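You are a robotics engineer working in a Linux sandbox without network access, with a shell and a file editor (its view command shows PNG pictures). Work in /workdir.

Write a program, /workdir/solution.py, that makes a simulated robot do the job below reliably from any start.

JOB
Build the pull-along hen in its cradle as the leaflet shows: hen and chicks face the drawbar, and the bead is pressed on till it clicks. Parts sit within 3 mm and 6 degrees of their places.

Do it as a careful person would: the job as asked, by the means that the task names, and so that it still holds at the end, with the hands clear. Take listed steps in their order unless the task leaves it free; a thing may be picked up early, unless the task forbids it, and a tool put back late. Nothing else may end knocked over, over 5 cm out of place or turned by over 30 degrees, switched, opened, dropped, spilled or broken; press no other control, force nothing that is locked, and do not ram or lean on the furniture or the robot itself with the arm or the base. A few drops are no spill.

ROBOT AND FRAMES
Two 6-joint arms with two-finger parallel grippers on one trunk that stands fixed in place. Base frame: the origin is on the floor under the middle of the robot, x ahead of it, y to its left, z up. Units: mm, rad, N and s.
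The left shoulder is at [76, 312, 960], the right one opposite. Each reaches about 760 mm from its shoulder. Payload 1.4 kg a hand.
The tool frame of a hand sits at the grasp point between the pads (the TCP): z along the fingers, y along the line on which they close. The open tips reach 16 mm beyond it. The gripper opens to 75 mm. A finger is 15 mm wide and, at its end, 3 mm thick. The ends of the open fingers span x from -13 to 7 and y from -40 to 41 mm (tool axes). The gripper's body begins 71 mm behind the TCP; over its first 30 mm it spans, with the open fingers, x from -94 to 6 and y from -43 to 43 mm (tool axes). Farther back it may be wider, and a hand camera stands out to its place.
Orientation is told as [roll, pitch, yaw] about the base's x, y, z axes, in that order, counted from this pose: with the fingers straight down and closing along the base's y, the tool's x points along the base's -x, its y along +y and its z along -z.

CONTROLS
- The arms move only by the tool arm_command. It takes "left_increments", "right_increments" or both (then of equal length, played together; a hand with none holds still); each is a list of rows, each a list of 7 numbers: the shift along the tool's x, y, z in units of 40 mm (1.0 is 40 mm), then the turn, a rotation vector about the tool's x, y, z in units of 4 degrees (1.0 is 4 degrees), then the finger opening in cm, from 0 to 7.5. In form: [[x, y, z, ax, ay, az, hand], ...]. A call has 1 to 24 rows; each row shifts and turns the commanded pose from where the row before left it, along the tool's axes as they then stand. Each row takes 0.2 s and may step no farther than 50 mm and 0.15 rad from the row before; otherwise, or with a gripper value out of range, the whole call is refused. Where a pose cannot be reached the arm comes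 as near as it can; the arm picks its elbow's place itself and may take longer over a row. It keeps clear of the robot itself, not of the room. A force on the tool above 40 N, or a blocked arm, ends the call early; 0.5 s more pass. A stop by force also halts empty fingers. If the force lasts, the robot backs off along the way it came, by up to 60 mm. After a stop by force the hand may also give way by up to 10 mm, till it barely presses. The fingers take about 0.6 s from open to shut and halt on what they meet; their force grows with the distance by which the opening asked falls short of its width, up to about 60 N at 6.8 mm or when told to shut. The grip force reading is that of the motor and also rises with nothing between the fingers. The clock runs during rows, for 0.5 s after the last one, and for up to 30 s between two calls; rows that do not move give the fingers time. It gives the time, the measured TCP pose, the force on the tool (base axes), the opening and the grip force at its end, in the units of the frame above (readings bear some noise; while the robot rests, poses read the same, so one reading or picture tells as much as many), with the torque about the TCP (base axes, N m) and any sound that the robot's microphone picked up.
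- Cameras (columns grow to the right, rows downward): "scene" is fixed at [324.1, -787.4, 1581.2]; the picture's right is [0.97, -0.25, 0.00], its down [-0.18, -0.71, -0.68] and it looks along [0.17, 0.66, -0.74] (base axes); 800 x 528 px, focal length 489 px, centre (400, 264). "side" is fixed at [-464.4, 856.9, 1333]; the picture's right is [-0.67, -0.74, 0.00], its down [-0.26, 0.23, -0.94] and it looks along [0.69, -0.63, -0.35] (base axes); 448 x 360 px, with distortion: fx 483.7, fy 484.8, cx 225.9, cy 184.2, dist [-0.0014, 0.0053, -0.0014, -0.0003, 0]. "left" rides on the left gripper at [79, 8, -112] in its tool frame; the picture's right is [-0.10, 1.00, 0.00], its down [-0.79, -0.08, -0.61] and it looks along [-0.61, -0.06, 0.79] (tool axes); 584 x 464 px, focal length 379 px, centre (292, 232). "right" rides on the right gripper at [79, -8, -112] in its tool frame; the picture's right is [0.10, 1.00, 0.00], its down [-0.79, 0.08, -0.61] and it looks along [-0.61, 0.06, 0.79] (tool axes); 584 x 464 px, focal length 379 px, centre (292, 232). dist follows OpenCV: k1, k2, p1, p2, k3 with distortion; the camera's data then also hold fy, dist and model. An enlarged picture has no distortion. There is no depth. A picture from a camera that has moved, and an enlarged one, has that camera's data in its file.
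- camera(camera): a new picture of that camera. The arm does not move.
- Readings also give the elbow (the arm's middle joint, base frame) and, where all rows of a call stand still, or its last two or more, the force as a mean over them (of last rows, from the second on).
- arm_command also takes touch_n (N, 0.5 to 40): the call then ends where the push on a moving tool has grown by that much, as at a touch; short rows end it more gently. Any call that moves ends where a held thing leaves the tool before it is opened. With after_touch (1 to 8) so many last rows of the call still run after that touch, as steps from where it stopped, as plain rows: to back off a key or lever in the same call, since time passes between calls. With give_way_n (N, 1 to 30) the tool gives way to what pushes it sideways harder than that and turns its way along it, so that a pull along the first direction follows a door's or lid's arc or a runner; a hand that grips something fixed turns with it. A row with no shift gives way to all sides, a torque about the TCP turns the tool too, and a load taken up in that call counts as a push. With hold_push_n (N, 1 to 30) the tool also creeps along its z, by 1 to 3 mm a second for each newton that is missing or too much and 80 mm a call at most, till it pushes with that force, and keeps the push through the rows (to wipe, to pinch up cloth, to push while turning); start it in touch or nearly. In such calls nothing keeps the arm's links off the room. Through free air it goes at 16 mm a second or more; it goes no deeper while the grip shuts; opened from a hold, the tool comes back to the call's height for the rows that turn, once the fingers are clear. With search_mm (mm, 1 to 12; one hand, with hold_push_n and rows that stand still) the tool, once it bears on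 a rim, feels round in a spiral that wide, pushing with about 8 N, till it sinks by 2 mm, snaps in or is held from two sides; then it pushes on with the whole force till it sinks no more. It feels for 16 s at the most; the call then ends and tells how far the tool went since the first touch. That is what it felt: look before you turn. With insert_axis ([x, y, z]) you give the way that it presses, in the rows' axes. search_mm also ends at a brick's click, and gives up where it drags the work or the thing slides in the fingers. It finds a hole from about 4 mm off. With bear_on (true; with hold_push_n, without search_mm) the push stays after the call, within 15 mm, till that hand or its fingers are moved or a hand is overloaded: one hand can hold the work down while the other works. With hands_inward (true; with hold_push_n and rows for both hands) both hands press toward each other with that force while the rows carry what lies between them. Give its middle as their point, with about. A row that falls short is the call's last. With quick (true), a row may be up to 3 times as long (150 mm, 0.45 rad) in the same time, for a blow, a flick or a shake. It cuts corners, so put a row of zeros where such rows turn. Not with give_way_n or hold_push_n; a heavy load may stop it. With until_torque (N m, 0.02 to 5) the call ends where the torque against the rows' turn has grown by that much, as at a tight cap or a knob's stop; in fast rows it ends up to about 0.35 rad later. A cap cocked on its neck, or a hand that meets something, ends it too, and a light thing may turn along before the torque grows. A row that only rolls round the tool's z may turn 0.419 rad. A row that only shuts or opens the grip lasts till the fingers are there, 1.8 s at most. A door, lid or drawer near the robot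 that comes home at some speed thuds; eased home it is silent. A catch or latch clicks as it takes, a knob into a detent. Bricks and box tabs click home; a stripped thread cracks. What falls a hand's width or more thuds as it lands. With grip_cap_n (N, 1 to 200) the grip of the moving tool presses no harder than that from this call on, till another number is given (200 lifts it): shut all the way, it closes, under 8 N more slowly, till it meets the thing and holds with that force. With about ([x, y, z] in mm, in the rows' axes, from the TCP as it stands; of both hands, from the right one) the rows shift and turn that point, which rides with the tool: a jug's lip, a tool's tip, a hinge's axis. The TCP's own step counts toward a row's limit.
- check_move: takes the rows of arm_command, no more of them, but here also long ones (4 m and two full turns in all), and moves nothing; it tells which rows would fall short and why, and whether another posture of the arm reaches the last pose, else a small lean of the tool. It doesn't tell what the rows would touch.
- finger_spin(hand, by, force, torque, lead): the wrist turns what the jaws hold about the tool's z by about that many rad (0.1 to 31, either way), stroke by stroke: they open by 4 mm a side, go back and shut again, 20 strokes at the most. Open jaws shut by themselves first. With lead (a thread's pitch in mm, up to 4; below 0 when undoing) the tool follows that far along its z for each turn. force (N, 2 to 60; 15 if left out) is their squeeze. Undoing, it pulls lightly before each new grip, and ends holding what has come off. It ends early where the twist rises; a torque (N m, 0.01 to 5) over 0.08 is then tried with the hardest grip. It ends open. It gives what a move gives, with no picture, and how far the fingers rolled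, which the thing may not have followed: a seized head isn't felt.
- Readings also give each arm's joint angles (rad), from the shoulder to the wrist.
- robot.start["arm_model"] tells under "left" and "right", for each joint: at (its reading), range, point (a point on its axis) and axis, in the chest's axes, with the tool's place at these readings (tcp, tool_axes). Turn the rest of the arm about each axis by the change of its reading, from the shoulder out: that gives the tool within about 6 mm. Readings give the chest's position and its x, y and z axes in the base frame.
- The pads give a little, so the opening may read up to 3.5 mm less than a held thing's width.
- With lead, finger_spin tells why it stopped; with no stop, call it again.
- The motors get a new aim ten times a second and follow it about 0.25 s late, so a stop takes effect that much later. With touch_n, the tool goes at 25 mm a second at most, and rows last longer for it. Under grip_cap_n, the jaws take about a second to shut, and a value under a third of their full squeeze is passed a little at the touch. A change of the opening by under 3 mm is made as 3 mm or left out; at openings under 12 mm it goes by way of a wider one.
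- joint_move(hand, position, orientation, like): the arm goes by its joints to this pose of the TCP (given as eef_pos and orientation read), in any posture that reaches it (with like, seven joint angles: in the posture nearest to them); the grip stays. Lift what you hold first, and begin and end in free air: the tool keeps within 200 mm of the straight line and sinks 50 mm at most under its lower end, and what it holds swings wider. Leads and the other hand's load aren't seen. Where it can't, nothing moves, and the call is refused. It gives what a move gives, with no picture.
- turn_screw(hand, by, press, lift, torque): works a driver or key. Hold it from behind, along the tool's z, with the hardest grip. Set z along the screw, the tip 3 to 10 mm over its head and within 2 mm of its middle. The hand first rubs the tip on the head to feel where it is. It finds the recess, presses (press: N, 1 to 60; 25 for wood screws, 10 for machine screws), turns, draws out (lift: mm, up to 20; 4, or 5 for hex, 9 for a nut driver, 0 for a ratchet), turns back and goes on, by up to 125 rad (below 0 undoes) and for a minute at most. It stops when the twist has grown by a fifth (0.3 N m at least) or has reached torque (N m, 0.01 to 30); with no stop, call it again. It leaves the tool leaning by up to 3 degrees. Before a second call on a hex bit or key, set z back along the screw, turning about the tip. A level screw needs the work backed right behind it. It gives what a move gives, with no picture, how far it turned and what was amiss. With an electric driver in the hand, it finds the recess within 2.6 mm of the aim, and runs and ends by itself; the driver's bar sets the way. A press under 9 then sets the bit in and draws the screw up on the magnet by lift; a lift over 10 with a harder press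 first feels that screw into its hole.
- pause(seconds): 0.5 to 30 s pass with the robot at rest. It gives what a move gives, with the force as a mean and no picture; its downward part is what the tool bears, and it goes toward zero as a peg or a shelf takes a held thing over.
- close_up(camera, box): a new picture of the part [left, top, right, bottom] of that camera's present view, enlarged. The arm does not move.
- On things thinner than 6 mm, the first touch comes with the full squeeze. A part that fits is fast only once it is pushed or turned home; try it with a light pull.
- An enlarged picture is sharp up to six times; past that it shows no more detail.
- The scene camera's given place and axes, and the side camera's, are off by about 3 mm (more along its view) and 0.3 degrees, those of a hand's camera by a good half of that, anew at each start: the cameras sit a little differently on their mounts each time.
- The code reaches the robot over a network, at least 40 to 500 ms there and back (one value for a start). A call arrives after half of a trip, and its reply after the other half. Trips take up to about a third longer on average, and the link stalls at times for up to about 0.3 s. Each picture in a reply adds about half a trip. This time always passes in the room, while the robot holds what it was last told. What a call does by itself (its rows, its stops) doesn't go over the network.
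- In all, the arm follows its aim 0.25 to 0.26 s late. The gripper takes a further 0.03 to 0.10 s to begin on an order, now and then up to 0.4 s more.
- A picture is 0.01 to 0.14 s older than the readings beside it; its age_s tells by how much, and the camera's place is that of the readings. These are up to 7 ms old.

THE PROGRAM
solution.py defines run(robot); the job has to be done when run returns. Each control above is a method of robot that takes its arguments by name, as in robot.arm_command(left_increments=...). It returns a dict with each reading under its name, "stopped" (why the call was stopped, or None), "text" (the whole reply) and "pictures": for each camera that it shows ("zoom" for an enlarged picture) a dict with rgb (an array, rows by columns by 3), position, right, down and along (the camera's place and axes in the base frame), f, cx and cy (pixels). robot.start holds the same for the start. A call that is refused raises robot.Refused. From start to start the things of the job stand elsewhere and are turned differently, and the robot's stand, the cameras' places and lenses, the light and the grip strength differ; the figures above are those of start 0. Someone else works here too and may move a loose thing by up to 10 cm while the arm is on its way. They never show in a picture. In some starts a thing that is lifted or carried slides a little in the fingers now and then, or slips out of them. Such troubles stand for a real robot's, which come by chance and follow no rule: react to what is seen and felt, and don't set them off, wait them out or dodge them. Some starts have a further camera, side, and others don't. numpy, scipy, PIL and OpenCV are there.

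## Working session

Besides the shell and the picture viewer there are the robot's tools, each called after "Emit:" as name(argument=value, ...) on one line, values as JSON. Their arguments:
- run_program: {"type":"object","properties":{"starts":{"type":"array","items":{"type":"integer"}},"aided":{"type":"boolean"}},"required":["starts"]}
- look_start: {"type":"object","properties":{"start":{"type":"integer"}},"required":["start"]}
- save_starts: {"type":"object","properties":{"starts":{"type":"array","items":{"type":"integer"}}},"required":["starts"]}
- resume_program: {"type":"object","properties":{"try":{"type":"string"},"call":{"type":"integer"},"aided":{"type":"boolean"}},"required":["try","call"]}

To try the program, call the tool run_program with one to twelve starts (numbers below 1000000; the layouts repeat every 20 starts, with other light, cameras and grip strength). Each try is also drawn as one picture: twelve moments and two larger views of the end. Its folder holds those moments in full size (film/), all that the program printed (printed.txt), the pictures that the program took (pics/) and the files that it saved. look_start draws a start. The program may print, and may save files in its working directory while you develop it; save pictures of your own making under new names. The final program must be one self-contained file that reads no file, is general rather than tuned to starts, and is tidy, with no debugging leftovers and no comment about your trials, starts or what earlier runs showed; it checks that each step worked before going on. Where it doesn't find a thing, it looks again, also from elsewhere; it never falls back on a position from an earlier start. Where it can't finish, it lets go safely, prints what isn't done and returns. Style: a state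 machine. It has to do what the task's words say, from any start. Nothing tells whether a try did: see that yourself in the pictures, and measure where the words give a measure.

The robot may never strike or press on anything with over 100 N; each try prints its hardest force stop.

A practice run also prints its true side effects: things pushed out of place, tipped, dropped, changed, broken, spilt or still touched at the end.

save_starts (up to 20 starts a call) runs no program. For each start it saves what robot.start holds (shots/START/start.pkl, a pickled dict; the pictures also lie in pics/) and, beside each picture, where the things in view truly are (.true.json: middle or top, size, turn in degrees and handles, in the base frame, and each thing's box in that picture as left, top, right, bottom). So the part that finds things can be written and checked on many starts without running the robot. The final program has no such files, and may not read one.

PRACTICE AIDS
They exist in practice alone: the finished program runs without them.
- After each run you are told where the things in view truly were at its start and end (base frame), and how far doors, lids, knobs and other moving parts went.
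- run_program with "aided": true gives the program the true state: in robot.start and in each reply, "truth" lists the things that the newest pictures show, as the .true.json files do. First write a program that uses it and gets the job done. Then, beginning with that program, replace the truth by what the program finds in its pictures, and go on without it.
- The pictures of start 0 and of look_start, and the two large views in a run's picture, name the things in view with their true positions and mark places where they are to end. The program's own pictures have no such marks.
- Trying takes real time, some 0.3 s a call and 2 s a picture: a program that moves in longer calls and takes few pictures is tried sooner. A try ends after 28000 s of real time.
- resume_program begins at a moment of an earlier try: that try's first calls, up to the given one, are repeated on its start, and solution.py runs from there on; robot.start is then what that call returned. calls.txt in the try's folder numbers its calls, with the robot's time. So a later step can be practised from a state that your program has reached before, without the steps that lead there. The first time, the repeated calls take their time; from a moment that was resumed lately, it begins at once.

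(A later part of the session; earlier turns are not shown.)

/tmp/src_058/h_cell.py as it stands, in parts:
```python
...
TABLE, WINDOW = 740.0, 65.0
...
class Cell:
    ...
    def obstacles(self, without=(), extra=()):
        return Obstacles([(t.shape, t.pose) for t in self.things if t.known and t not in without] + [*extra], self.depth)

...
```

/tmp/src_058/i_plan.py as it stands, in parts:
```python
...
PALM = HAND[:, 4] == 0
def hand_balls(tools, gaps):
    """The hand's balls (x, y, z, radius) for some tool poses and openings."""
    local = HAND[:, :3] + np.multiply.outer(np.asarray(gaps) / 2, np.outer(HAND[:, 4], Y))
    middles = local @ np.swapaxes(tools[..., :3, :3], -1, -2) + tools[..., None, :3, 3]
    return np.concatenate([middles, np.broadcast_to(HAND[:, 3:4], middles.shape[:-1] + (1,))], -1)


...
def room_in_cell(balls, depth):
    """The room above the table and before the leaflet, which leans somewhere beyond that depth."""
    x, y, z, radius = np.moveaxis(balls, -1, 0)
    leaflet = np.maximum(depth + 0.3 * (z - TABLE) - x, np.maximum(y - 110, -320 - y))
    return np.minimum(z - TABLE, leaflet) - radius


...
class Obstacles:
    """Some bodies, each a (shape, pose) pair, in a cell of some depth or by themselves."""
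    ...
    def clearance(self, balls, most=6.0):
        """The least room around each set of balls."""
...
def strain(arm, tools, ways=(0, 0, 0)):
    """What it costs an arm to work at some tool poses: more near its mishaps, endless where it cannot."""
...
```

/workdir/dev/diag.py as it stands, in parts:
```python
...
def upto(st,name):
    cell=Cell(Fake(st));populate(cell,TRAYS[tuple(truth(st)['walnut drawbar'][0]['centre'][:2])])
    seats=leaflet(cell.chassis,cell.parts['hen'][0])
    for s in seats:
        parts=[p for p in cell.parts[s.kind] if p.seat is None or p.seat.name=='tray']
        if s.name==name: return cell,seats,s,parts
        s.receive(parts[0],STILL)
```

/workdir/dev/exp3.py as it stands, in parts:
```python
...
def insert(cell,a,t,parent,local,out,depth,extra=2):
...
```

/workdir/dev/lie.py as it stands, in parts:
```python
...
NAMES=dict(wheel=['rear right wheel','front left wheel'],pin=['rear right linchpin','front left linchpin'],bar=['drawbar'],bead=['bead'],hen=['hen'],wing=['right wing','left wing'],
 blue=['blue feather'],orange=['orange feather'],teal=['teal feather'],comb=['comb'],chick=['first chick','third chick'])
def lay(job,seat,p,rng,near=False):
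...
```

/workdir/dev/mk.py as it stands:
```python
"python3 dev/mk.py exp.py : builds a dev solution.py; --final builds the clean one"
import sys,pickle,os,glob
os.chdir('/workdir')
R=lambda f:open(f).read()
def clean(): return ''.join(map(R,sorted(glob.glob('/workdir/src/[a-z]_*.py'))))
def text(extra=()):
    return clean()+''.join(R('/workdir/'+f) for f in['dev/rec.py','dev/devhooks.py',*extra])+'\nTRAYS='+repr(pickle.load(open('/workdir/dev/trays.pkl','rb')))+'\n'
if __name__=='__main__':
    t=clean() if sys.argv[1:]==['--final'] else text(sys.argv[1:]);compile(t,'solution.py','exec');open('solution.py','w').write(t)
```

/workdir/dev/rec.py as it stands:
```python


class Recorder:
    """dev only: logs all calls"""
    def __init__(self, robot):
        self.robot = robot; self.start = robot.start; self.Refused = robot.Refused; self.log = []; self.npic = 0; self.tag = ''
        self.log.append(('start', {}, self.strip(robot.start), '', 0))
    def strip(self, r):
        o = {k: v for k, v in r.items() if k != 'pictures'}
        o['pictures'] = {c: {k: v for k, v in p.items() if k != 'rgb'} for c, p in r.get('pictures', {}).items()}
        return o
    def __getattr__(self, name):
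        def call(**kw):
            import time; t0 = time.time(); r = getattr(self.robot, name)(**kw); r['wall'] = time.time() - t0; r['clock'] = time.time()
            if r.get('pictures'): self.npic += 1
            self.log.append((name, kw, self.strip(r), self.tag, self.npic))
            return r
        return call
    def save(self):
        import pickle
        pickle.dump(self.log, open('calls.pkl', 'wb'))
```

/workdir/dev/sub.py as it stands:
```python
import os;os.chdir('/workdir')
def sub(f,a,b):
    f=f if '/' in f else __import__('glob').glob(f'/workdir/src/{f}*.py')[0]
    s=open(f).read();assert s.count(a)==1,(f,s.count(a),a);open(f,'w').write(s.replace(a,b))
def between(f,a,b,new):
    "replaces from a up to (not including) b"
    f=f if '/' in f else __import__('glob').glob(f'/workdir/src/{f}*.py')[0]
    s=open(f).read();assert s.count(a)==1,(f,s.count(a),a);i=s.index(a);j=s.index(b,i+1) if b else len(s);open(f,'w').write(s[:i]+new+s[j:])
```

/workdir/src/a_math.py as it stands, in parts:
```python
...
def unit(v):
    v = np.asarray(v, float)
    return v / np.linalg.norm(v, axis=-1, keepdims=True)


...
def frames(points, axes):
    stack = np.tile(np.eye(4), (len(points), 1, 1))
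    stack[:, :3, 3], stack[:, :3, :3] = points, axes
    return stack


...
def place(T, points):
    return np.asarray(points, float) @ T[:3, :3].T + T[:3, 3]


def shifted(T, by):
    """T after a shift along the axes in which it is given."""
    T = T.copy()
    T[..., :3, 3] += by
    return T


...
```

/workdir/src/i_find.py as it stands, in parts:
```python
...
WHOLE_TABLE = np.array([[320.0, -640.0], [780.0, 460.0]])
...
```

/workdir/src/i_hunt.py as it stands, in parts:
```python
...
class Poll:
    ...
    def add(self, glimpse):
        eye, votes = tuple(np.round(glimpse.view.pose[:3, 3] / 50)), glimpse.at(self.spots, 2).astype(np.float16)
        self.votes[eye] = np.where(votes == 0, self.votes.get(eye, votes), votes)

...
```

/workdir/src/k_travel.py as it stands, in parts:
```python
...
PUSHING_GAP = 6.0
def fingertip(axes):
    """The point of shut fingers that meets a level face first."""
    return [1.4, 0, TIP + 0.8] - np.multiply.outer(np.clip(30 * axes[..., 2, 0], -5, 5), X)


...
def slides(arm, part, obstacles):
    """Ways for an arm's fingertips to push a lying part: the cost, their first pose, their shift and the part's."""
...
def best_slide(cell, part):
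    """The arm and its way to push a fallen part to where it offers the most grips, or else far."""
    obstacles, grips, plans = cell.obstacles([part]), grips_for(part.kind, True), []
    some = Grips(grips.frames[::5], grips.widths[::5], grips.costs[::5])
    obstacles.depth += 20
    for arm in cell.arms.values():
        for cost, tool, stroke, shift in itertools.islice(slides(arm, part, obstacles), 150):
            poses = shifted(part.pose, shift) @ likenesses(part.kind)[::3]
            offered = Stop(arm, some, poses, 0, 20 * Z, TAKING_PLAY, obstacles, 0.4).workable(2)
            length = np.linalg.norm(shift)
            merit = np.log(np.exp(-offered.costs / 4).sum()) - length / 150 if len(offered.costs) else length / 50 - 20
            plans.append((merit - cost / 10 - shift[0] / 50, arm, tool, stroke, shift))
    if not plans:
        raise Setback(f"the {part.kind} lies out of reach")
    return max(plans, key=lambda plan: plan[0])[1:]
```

```bash
cd /workdir && cat dev/lib.py | head -12; head -5 dev/t18.py; python3 - <<'E'
import sys;sys.path.insert(0,'dev')
from sub import *
between('k_','def slides(arm, part, obstacles):','def best_slide','''def slides(arm, part, obstacles):
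    """Ways for an arm's fingertips to push a lying part: the cost, their first pose, their shift and the part's."""
    random, count = np.random.default_rng(0), 150000
    points, itself = place(part.pose, part.shape.sparse), Obstacles([(part.shape, part.pose)])
    middle = np.r_[points[:, :2].mean(0), max(points[:, 2].min(), TABLE) + 2.5]
    axes, shifts = Rotation.random(count, random_state=0).as_matrix(), random.normal(0, 75, (count, 3)) * [1, 1, 0]
    tips = middle - unit(shifts) * random.uniform(8, part.shape.radius + 30, (count, 1))
    tips[:, 2] += (PUSHING_GAP / 2 + 2) * np.abs(axes[:, 2, 1])
    tools = frames(tips - np.einsum("nij,nj->ni", axes, fingertip(axes)), axes)
    cost = strain(arm, tools, 28 * Z) + strain(arm, shifted(tools, shifts), 28 * Z) + 6 * (1 + tools[:, 2, 2])
    ends, margin = (middle + shifts)[:, :2], part.shape.radius + 25
    sane = np.all((ends > WHOLE_TABLE[0] + margin) & (ends < WHOLE_TABLE[1] - [0, margin]), 1)
    body = np.c_[points, np.ones(len(points))][points[:, 2] > middle[2] + 1.5]
    least, shares = min(obstacles.clearance(body) - 0.5, 2), np.linspace(0, 1, 12)[:, None, None]
    for k in np.nonzero(sane & np.isfinite(cost) & (tools[:, 2, 2] < -0.4) & (np.linalg.norm(shifts, axis=1) > 20))[0]:
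        hand, shift = hand_balls(tools[k], PUSHING_GAP), np.append(shifts[k], 0)
        if itself.clearance(hand) > 3 and obstacles.clearance(hand) > 1.2:
            run_up = 2 * np.argmax(itself.clearance(hand + 22 * shares * unit(shift)) < 0)
            stroke = shift + run_up * unit(shift)
            if (run_up and obstacles.clearance(hand + shares * stroke).min() > 1.2
                    and obstacles.clearance(body + shares * shift).min() > least):
                yield cost[k], tools[k], stroke[:3], shifts[k]


''')
E
dev/b full; cd dev; (FAR=1 timeout 500 python3 lie.py 8 1 blue comb > /tmp/l1.txt 2>&1 &) ; FAR=1 timeout 500 python3 lie.py 8 2 orange hen ; sleep 5; cat /tmp/l1.txt
```

```text
"offline: loads the dev program's code (without experiment) and gives access to a run's shots"
import sys,os;sys.path.insert(0,'/workdir/dev')
from util import *
import mk
exec(mk.text())
def shots(run):
    "list of dicts: n, cam, view (View with estimated pose), bodies [(owner, shape name, pose)], arms"
    S=pickle.load(open(f'/workdir/runs/{run}/shots.pkl','rb'));F=[c['file'] for c in calls(run) if c['file']];out={}
    for s in S:
        s['file']=F[s['n']-1];out[s['n']]=s
    return out
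def view_of(s): return View(load(s['file']),s['pose'],(1,1,1) if s['balance'] is None else s['balance'])
from lib import *
np.set_printoptions(precision=2,suppress=True,linewidth=200)
src=open('/workdir/dev/why.py').read();exec(src[src.index('def why'):src.index("if __name__")])
class Fake:
    def __init__(s,st): s.start=pickle.load(open(f'/workdir/shots/{st}/start.pkl','rb'))
     slide orange [ 694. -137.  745.] right [-16.  14.   0.] tilt 49 -> inf t 3
   the orange lies out of reach
   orange 11 [ 694. -137.  745.] up [-1.  0.  0.] grips 0 cost inf
   the orange lies out of reach
   orange 18 [675. -22. 745.] up [1. 0. 0.] grips 0 cost inf
     slide orange [ 697. -193.  745.] right [-10. -42.   0.] tilt 46 -> 24.4 t 3
     slide orange [722. 140. 745.] left [  3. 171.  -0.] tilt 51 -> inf t 3
     slide orange [722. 140. 745.] left [  -8. -146.    0.] tilt 48 -> inf t 5
     slide orange [722. 140. 745.] left [-11. 146.   0.] tilt 40 -> inf t 3
   orange 1 [722. 140. 745.] up [-1.  0.  0.] grips 0 cost inf
   the orange lies out of reach
   orange 3 [671.  -4. 745.] up [-1.  0.  0.] grips 0 cost inf
     slide orange [ 731. -268.  745.] right [  -8. -146.    0.] tilt 48 -> inf t 2
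     slide orange [ 731. -268.  745.] right [-49. 133.  -0.] tilt 53 -> inf t 3
     slide orange [ 731. -268.  745.] right [ -11. -194.   -0.] tilt 31 -> inf t 4
   orange 8 [ 731. -268.  745.] up [1. 0. 0.] grips 0 cost inf
orange grip 0.25 route 0.38 t 49
     slide hen [672.  44. 764.] left [ 29. -25.   0.] tilt 47 -> inf t 3
   the hen lies out of reach
   hen 18 [672.  44. 764.] up [-1.  0. -0.] grips 0 cost inf
     slide hen [ 733. -121.  764.] right [-40.  87.   0.] tilt 57 -> inf t 2
     slide hen [ 733. -121.  764.] right [-3. 50. -0.] tilt 44 -> inf t 4
     slide hen [ 733. -121.  764.] right [-3. 50. -0.] tilt 44 -> inf t 4
   hen 10 [ 733. -121.  764.] up [ 1.  0. -0.] grips 0 cost inf
     slide hen [ 709. -148.  764.] right [-17.  27.   0.] tilt 53 -> inf t 4
     slide hen [ 709. -148.  764.] right [-13.  49.  -0.] tilt 38 -> inf t 3
   the hen lies out of reach
   hen 0 [ 709. -148.  764.] up [ 1.  0. -0.] grips 0 cost inf
     slide hen [ 690. -179.  764.] right [-23.  43.   0.] tilt 40 -> inf t 4
     slide hen [ 690. -179.  764.] right [  9. -41.   0.] tilt 42 -> inf t 5
     slide hen [ 690. -179.  764.] right [-3. 50. -0.] tilt 44 -> inf t 3
   hen 5 [ 690. -179.  764.] up [-1.  0. -0.] grips 0 cost inf
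hen grip 0.5 route 0.5 t 55
     slide blue [ 709. -217.  745.] right [-38. -76.   0.] tilt 46 -> 20.2 t 3
   the blue lies out of reach
   blue 19 [645. -95. 745.] up [-1.  0.  0.] grips 0 cost inf
     slide blue [731. -74. 745.] right [-13.  81.  -0.] tilt 58 -> inf t 2
   the blue lies out of reach
   blue 14 [731. -74. 745.] up [1. 0. 0.] grips 0 cost inf
     slide blue [ 676. -112.  745.] right [14. 17.  0.] tilt 29 -> inf t 3
   the blue lies out of reach
   blue 8 [ 676. -112.  745.] up [1. 0. 0.] grips 0 cost inf
   the blue lies out of reach
   blue 9 [674. -78. 745.] up [1. 0. 0.] grips 0 cost inf
     slide blue [ 710. -292.  745.] right [-16.  14.   0.] tilt 49 -> 32.0 t 3
   the blue lies out of reach
   blue 4 [611.  13. 745.] up [1. 0. 0.] grips 0 cost inf
blue grip 0.12 route 0.38 t 49
     slide comb [ 709. -217.  745.] right [  12. -133.   -0.] tilt 38 -> inf t 3
     slide comb [ 709. -217.  745.] right [-48. -34.  -0.] tilt 61 -> 20.1 t 3
   the comb lies out of reach
   comb 19 [645. -95. 745.] up [-1.  0.  0.] grips 0 cost inf
     slide comb [731. -74. 745.] right [-34.  56.   0.] tilt 58 -> inf t 3
   the comb lies out of reach
   comb 14 [731. -74. 745.] up [1. 0. 0.] grips 0 cost inf
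   the comb lies out of reach
   comb 8 [ 676. -112.  745.] up [1. 0. 0.] grips 0 cost inf
   the comb lies out of reach
   comb 9 [674. -78. 745.] up [1. 0. 0.] grips 0 cost inf
     slide comb [ 710. -292.  745.] right [-40.  40.  -0.] tilt 45 -> 18.2 t 3
   the comb lies out of reach
   comb 4 [611.  13. 745.] up [1. 0. 0.] grips 0 cost inf
comb grip 0.12 route 0.38 t 40
```

```bash
cd /workdir && python3 - <<'E'
import sys;sys.path.insert(0,'dev')
from sub import *
sub('k_','''    for k in np.nonzero(sane & np.isfinite(cost) & (tools[:, 2, 2] < -0.4) & (np.linalg.norm(shifts, axis=1) > 20))[0]:
''','''    sane &= np.isfinite(cost) & (tools[:, 2, 2] < -0.4) & (np.linalg.norm(shifts, axis=1) > 20)
    reached = set()
    for k in (k for k in np.argsort(cost) if sane[k] and tuple(shifts[k] // 15) not in reached):
''')
sub('k_','''                yield cost[k], tools[k], stroke[:3], shifts[k]
''','''                reached.add(tuple(shifts[k] // 15))
                yield cost[k], tools[k], stroke[:3], shifts[k]
''')
sub('k_','''itertools.islice(slides(arm, part, obstacles), 150)''','''slides(arm, part, obstacles)''')
sub('k_','''else length / 50 - 20''','''else length / 100 - 20''')
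E
dev/b full; cd dev; (FAR=1 timeout 560 python3 lie.py 8 1 blue comb > /tmp/l1.txt 2>&1 &) ; FAR=1 timeout 560 python3 lie.py 8 2 orange hen ; sleep 5; cat /tmp/l1.txt
```

```text
     slide orange [ 694. -137.  745.] right [-16.  14.   0.] tilt 49 -> inf t 3
   the orange lies out of reach
   orange 11 [ 694. -137.  745.] up [-1.  0.  0.] grips 0 cost inf
   the orange lies out of reach
   orange 18 [675. -22. 745.] up [1. 0. 0.] grips 0 cost inf
     slide orange [ 697. -193.  745.] right [-10. -42.   0.] tilt 46 -> 24.4 t 4
     slide orange [722. 140. 745.] left [  3. 171.  -0.] tilt 51 -> inf t 3
     slide orange [722. 140. 745.] left [  -8. -146.    0.] tilt 48 -> inf t 3
     slide orange [722. 140. 745.] left [-11. 146.   0.] tilt 40 -> inf t 3
   orange 1 [722. 140. 745.] up [-1.  0.  0.] grips 0 cost inf
   the orange lies out of reach
   orange 3 [671.  -4. 745.] up [-1.  0.  0.] grips 0 cost inf
     slide orange [ 731. -268.  745.] right [  -8. -146.    0.] tilt 48 -> inf t 2
     slide orange [ 731. -268.  745.] right [-49. 133.  -0.] tilt 53 -> inf t 3
     slide orange [ 731. -268.  745.] right [ -11. -194.   -0.] tilt 31 -> inf t 4
   orange 8 [ 731. -268.  745.] up [1. 0. 0.] grips 0 cost inf
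orange grip 0.25 route 0.38 t 47
     slide hen [672.  44. 764.] left [ 29. -25.   0.] tilt 47 -> inf t 6
   the hen lies out of reach
   hen 18 [672.  44. 764.] up [-1.  0. -0.] grips 0 cost inf
     slide hen [ 733. -121.  764.] right [-40.  87.   0.] tilt 57 -> inf t 2
     slide hen [ 733. -121.  764.] right [-3. 50. -0.] tilt 44 -> inf t 3
     slide hen [ 733. -121.  764.] right [-3. 50. -0.] tilt 44 -> inf t 3
   hen 10 [ 733. -121.  764.] up [ 1.  0. -0.] grips 0 cost inf
     slide hen [ 709. -148.  764.] right [-17.  27.   0.] tilt 53 -> inf t 3
     slide hen [ 709. -148.  764.] right [-13.  49.  -0.] tilt 38 -> inf t 3
   the hen lies out of reach
   hen 0 [ 709. -148.  764.] up [ 1.  0. -0.] grips 0 cost inf
     slide hen [ 690. -179.  764.] right [-23.  43.   0.] tilt 40 -> inf t 3
     slide hen [ 690. -179.  764.] right [ 12. -37.  -0.] tilt 27 -> inf t 4
     slide hen [ 690. -179.  764.] right [-23.  43.   0.] tilt 40 -> inf t 4
   hen 5 [ 690. -179.  764.] up [-1.  0. -0.] grips 0 cost inf
hen grip 0.5 route 0.5 t 52
     slide blue [ 709. -217.  745.] right [-38. -76.   0.] tilt 46 -> 20.2 t 3
   the blue lies out of reach
   blue 19 [645. -95. 745.] up [-1.  0.  0.] grips 0 cost inf
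     slide blue [731. -74. 745.] right [  8. -38.  -0.] tilt 56 -> inf t 2
     slide blue [731. -74. 745.] right [-10.  72.   0.] tilt 49 -> inf t 2
     slide blue [731. -74. 745.] right [ 3. 23.  0.] tilt 59 -> inf t 2
   blue 14 [731. -74. 745.] up [1. 0. 0.] grips 0 cost inf
     slide blue [ 676. -112.  745.] right [14. 17.  0.] tilt 29 -> inf t 4
   the blue lies out of reach
   blue 8 [ 676. -112.  745.] up [1. 0. 0.] grips 0 cost inf
   the blue lies out of reach
   blue 9 [674. -78. 745.] up [1. 0. 0.] grips 0 cost inf
     slide blue [ 710. -292.  745.] right [-16.  14.   0.] tilt 49 -> 32.0 t 3
   the blue lies out of reach
   blue 4 [611.  13. 745.] up [1. 0. 0.] grips 0 cost inf
blue grip 0.12 route 0.38 t 49
     slide comb [ 709. -217.  745.] right [  12. -133.   -0.] tilt 38 -> inf t 3
     slide comb [ 709. -217.  745.] right [-48. -34.  -0.] tilt 61 -> 20.1 t 4
   the comb lies out of reach
   comb 19 [645. -95. 745.] up [-1.  0.  0.] grips 0 cost inf
     slide comb [731. -74. 745.] right [-34.  56.   0.] tilt 58 -> inf t 2
   the comb lies out of reach
   comb 14 [731. -74. 745.] up [1. 0. 0.] grips 0 cost inf
   the comb lies out of reach
   comb 8 [ 676. -112.  745.] up [1. 0. 0.] grips 0 cost inf
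   the comb lies out of reach
   comb 9 [674. -78. 745.] up [1. 0. 0.] grips 0 cost inf
     slide comb [ 710. -292.  745.] right [-40.  40.  -0.] tilt 45 -> 18.2 t 3
   the comb lies out of reach
   comb 4 [611.  13. 745.] up [1. 0. 0.] grips 0 cost inf
comb grip 0.12 route 0.38 t 40
```

```bash
cd /workdir/dev && cat > t56.py <<'E'
from lie import *
import inspect,collections
os.environ['FAR']='1'
src=open('/workdir/src/k_travel.py').read();src=src[src.index('def slides('):src.index('def best_slide')]
src=src.replace("        if itself.clearance(hand) > 3","        C['n']+=1;C['self']+=itself.clearance(hand)>3;C['obs']+=obstacles.clearance(hand)>1.2;C['table']+=(hand[:,2]-hand[:,3]).min()>741.2;C['cell']+=room_in_cell(hand,obstacles.depth).min()>1.2\n        if itself.clearance(hand) > 3").replace("            stroke = shift","            C['both']+=1;C['run']+=run_up>0;C['body']+=obstacles.clearance(body + shares * shift).min() > least\n            stroke = shift")
exec(src)
rng=np.random.default_rng(2)
for i in range(8):
    st=int(rng.integers(20));job,seat,p=upto(st,'orange feather');T,level=lay(job,seat,p,rng)
    ob=job.cell.obstacles([p]);ob.depth+=20;C=collections.Counter()
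    n=[len(list(slides(a,p,ob))) for a in job.cell.arms.values()];print(place(T,p.shape.middle).round(),n,{k:int(v) for k,v in C.items()})
E
python3 t56.py
```

```text
[ 701. -294.  745.] [0, 22] {'n': 3063, 'self': 1688, 'obs': 729, 'table': 2127, 'cell': 2127, 'both': 391, 'run': 180, 'body': 269}
[ 694. -137.  745.] [0, 1] {'n': 2974, 'self': 1681, 'obs': 220, 'table': 2012, 'cell': 2005, 'both': 122, 'run': 57, 'body': 79}
[675. -22. 745.] [0, 0] {'n': 3465, 'self': 1816, 'obs': 32, 'table': 2242, 'cell': 2235, 'both': 23, 'run': 9, 'body': 15}
[ 697. -193.  745.] [0, 3] {'n': 3357, 'self': 1915, 'obs': 313, 'table': 2309, 'cell': 2309, 'both': 177, 'run': 81, 'body': 127}
[722. 140. 745.] [19, 0] {'n': 1579, 'self': 767, 'obs': 352, 'table': 1006, 'cell': 1006, 'both': 146, 'run': 82, 'body': 74}
[ 631. -299.  745.] [0, 4] {'n': 6927, 'self': 3877, 'obs': 478, 'table': 5109, 'cell': 4988, 'both': 214, 'run': 144, 'body': 9}
[671.  -4. 745.] [0, 0] {'n': 3734, 'self': 2057, 'obs': 31, 'table': 2404, 'cell': 2403, 'both': 26, 'run': 5, 'body': 15}
[ 731. -268.  745.] [0, 19] {'n': 1765, 'self': 679, 'obs': 521, 'table': 1154, 'cell': 1121, 'both': 162, 'run': 112, 'body': 136}
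```

```bash
cd /workdir && python3 - <<'E'
import sys;sys.path.insert(0,'dev')
from sub import *
between('k_','def slides(arm, part, obstacles):','def best_slide','''def touching_poses(arm, spot, obstacles):
    """Poses in which an arm has room to bring its fingertips down to a spot."""
    axes = Rotation.random(40000, random_state=0).as_matrix()
    tools = frames(spot - np.einsum("nij,nj->ni", axes, fingertip(axes)), axes)
    tools = tools[np.isfinite(strain(arm, tools, 28 * Z)) & (tools[:, 2, 2] < -0.4)]
    if len(tools):
        hands = hand_balls(tools, np.full(len(tools), PUSHING_GAP))
        tools[:, 2, 3] += spot[2] - (hands[..., 2] - hands[..., 3]).min(1)
        tools = tools[obstacles.clearance(hands[:, PALM]) > 0]
    return tools


def slides(arm, part, obstacles):
    """Ways for an arm's fingertips to push a lying part: the cost, their first pose, their stroke, the part's shift."""
    random, count = np.random.default_rng(0), 8000
    points, itself = place(part.pose, part.shape.sparse), Obstacles([(part.shape, part.pose)])
    middle = np.r_[points[:, :2].mean(0), max(points[:, 2].min(), TABLE) + 2]
    tools = touching_poses(arm, middle, obstacles)
    if not len(tools):
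        return
    shifts = random.normal(0, 75, (count, 3)) * [1, 1, 0]
    tools = shifted(random.choice(tools, count), -unit(shifts) * random.uniform(8, part.shape.radius + 25, (count, 1)))
    cost = strain(arm, tools, 28 * Z) + strain(arm, shifted(tools, shifts), 28 * Z) + 6 * (1 + tools[:, 2, 2])
    ends, margin = (middle + shifts)[:, :2], part.shape.radius + 25
    sane = np.all((ends > WHOLE_TABLE[0] + margin) & (ends < WHOLE_TABLE[1] - [0, margin]), 1)
    sane &= np.isfinite(cost) & (np.linalg.norm(shifts, axis=1) > 20)
    body = np.c_[points, np.ones(len(points))][points[:, 2] > middle[2] + 2]
    least, shares, reached = min(obstacles.clearance(body) - 0.5, 2), np.linspace(0, 1, 12)[:, None, None], set()
    for k in (k for k in np.argsort(cost) if sane[k] and tuple(shifts[k] // 20) not in reached):
        hand, shift = hand_balls(tools[k], PUSHING_GAP), np.append(shifts[k], 0)
        if itself.clearance(hand) > 3 and obstacles.clearance(hand) > 1.2:
            run_up = 2 * np.argmax(itself.clearance(hand + 22 * shares * unit(shift)) < 0)
            stroke = shift + run_up * unit(shift)
            if (run_up and obstacles.clearance(hand + shares * stroke).min() > 1.2
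                    and obstacles.clearance(body + shares * shift).min() > least):
                reached.add(tuple(shifts[k] // 20))
                yield cost[k], tools[k], stroke[:3], shifts[k]


''')
E
dev/b full; cd dev; (FAR=1 timeout 560 python3 lie.py 8 1 blue comb > /tmp/l1.txt 2>&1 &) ; FAR=1 timeout 560 python3 lie.py 8 2 orange hen ; sleep 5; cat /tmp/l1.txt
```

```text
     slide orange [ 694. -137.  745.] right [-35.  22.  -0.] tilt 44 -> 29.1 t 2
     slide orange [675. -22. 745.] right [ 1. 27. -0.] tilt 40 -> inf t 1
     slide orange [675. -22. 745.] left [ -2. -24.   0.] tilt 40 -> inf t 3
     slide orange [675. -22. 745.] right [ 1. 27. -0.] tilt 40 -> inf t 1
   orange 18 [675. -22. 745.] up [1. 0. 0.] grips 0 cost inf
     slide orange [ 697. -193.  745.] right [ -43. -109.   -0.] tilt 47 -> 16.2 t 2
     slide orange [722. 140. 745.] left [ -8. 141.  -0.] tilt 44 -> inf t 2
     slide orange [722. 140. 745.] left [  -1. -182.   -0.] tilt 43 -> inf t 3
     slide orange [722. 140. 745.] left [ -5. 206.   0.] tilt 47 -> inf t 2
   orange 1 [722. 140. 745.] up [-1.  0.  0.] grips 0 cost inf
     slide orange [671.  -4. 745.] right [ 2. 27.  0.] tilt 40 -> inf t 2
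     slide orange [671.  -4. 745.] left [-11. -21.  -0.] tilt 38 -> inf t 2
     slide orange [671.  -4. 745.] right [ 2. 27.  0.] tilt 40 -> inf t 2
   orange 3 [671.  -4. 745.] up [-1.  0.  0.] grips 0 cost inf
     slide orange [ 731. -268.  745.] right [ -63. -142.   -0.] tilt 51 -> inf t 1
     slide orange [ 731. -268.  745.] right [-27. 168.   0.] tilt 36 -> 20.3 t 4
orange grip 0.25 route 0.62 t 46
     slide hen [672.  44. 764.] left [ 12. -36.   0.] tilt 36 -> inf t 2
     slide hen [672.  44. 764.] right [-9. 32.  0.] tilt 47 -> inf t 3
     slide hen [672.  44. 764.] left [ -4. -26.   0.] tilt 45 -> inf t 2
   hen 18 [672.  44. 764.] up [-1.  0. -0.] grips 0 cost inf
     slide hen [ 733. -121.  764.] right [-43.  93.   0.] tilt 55 -> inf t 1
     slide hen [ 733. -121.  764.] right [-34.  81.   0.] tilt 47 -> 17.4 t 3
     slide hen [ 709. -148.  764.] right [-18. 105.  -0.] tilt 44 -> inf t 2
     slide hen [ 709. -148.  764.] right [-37. 100.   0.] tilt 54 -> inf t 2
     slide hen [ 709. -148.  764.] left [ 68. -65.   0.] tilt 26 -> 10.7 t 2
     slide hen [ 690. -179.  764.] right [-7. 89.  0.] tilt 46 -> inf t 2
   the hen lies out of reach
   hen 5 [ 690. -179.  764.] up [-1.  0. -0.] grips 0 cost inf
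hen grip 0.5 route 0.75 t 41
     slide blue [ 709. -217.  745.] right [ -73. -146.   -0.] tilt 38 -> 20.7 t 2
     slide blue [645. -95. 745.] right [ 4. 20. -0.] tilt 31 -> inf t 1
   the blue lies out of reach
   blue 19 [645. -95. 745.] up [-1.  0.  0.] grips 0 cost inf
     slide blue [731. -74. 745.] right [  11. -165.    0.] tilt 56 -> inf t 1
     slide blue [731. -74. 745.] right [ -59. -105.    0.] tilt 53 -> inf t 2
     slide blue [731. -74. 745.] right [-20. 132.  -0.] tilt 37 -> inf t 4
   blue 14 [731. -74. 745.] up [1. 0. 0.] grips 0 cost inf
     slide blue [ 676. -112.  745.] right [-16.  57.  -0.] tilt 28 -> inf t 2
   the blue lies out of reach
   blue 8 [ 676. -112.  745.] up [1. 0. 0.] grips 0 cost inf
     slide blue [674. -78. 745.] right [ 7. 43.  0.] tilt 52 -> inf t 1
     slide blue [674. -78. 745.] right [-22.  33.  -0.] tilt 43 -> inf t 1
     slide blue [674. -78. 745.] right [-1. 31. -0.] tilt 40 -> 32.9 t 2
     slide blue [ 710. -292.  745.] right [   3. -111.    0.] tilt 40 -> inf t 3
     slide blue [ 710. -292.  745.] right [  2. -49.   0.] tilt 41 -> inf t 3
     slide blue [ 710. -292.  745.] right [-5. 42.  0.] tilt 44 -> inf t 3
   blue 1 [ 710. -292.  745.] up [-1.  0.  0.] grips 0 cost inf
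     slide blue [611.  13. 745.] left [  2. -25.   0.] tilt 43 -> inf t 3
   the blue lies out of reach
   blue 4 [611.  13. 745.] up [1. 0. 0.] grips 0 cost inf
blue grip 0.12 route 0.38 t 48
     slide comb [ 709. -217.  745.] right [ -68. -110.   -0.] tilt 50 -> 17.8 t 2
     slide comb [645. -95. 745.] right [-3. 23. -0.] tilt 31 -> inf t 1
   the comb lies out of reach
   comb 19 [645. -95. 745.] up [-1.  0.  0.] grips 0 cost inf
     slide comb [731. -74. 745.] right [  11. -165.    0.] tilt 56 -> inf t 1
     slide comb [731. -74. 745.] right [ -48. -147.    0.] tilt 49 -> inf t 1
     slide comb [731. -74. 745.] right [-49. 114.   0.] tilt 44 -> 27.7 t 3
     slide comb [ 676. -112.  745.] right [-20. -19.  -0.] tilt 44 -> inf t 2
     slide comb [ 676. -112.  745.] right [-16.  13.  -0.] tilt 38 -> inf t 1
     slide comb [ 676. -112.  745.] right [-18.  45.  -0.] tilt 30 -> inf t 2
   comb 8 [ 676. -112.  745.] up [1. 0. 0.] grips 0 cost inf
     slide comb [674. -78. 745.] right [-10.  26.  -0.] tilt 52 -> inf t 1
   the comb lies out of reach
   comb 9 [674. -78. 745.] up [1. 0. 0.] grips 0 cost inf
```

```bash
cd /workdir && cp -r src /tmp/src_060 && grep -n "truth" dev/rec.py dev/devhooks.py dev/base.py dev/full.py; cat dev/full.py; cat dev/s.py
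```

```text
dev/devhooks.py:48:def truth_frames(robot):
dev/devhooks.py:50:    tr=robot.start['truth'];tr=tr['things'] if isinstance(tr,dict) else tr
DEV['stop']=5
run=devrun(lambda robot:Job(robot).run())
"python3 dev/s.py RUN : setbacks of every try of a run"
import sys,glob,re
for d in sorted(glob.glob(f'/workdir/runs/{sys.argv[1]}*')):
    try: L=open(d+'/log.txt').read().split('\n')
    except OSError: L=open(d+'/printed.txt').read().split('\n')
    head='';out=[];last=None
    for l in L:
        m=re.match(r'== (\w+) \[(.*)\] call (\d+) pic (\d+) cpu (\d+)',l)
        if m: last=m
        elif re.match(r'[A-Z_]+: ',l): out.append(f"  {last[3] if last else ''}/p{last[4] if last else ''} [{last[2] if last else ''}] {l[:110]}")
        elif 'thud' in l.lower() or 'Error' in l or 'MISSING' in l or l.startswith('TRUE'): out.append(f'  {last[3] if last else ""} '+l.strip()[:200])
        elif l.startswith(('Not done','The hen')): head=l[:60]
    print(d.split('/')[-1],head,f'calls {last[3]} pics {last[4]} cpu {last[5]}' if last else '');print('\n'.join(out[:int(sys.argv[2]) if len(sys.argv)>2 else 14]))
```

```bash
cd /workdir && sed -i "s/DEV\['stop'\]=5/DEV['stop']=9/" dev/full.py && dev/b full && tail -c 300 solution.py | head -c 100; grep -c "" solution.py
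```

```text
.0, 1.0, 740.0], [0.0, 0.0, 0.0, 1.0]], [[0.90101, -0.43379, 0.0, 675.00654], [0.43379, 0.90101, 0.03572
```

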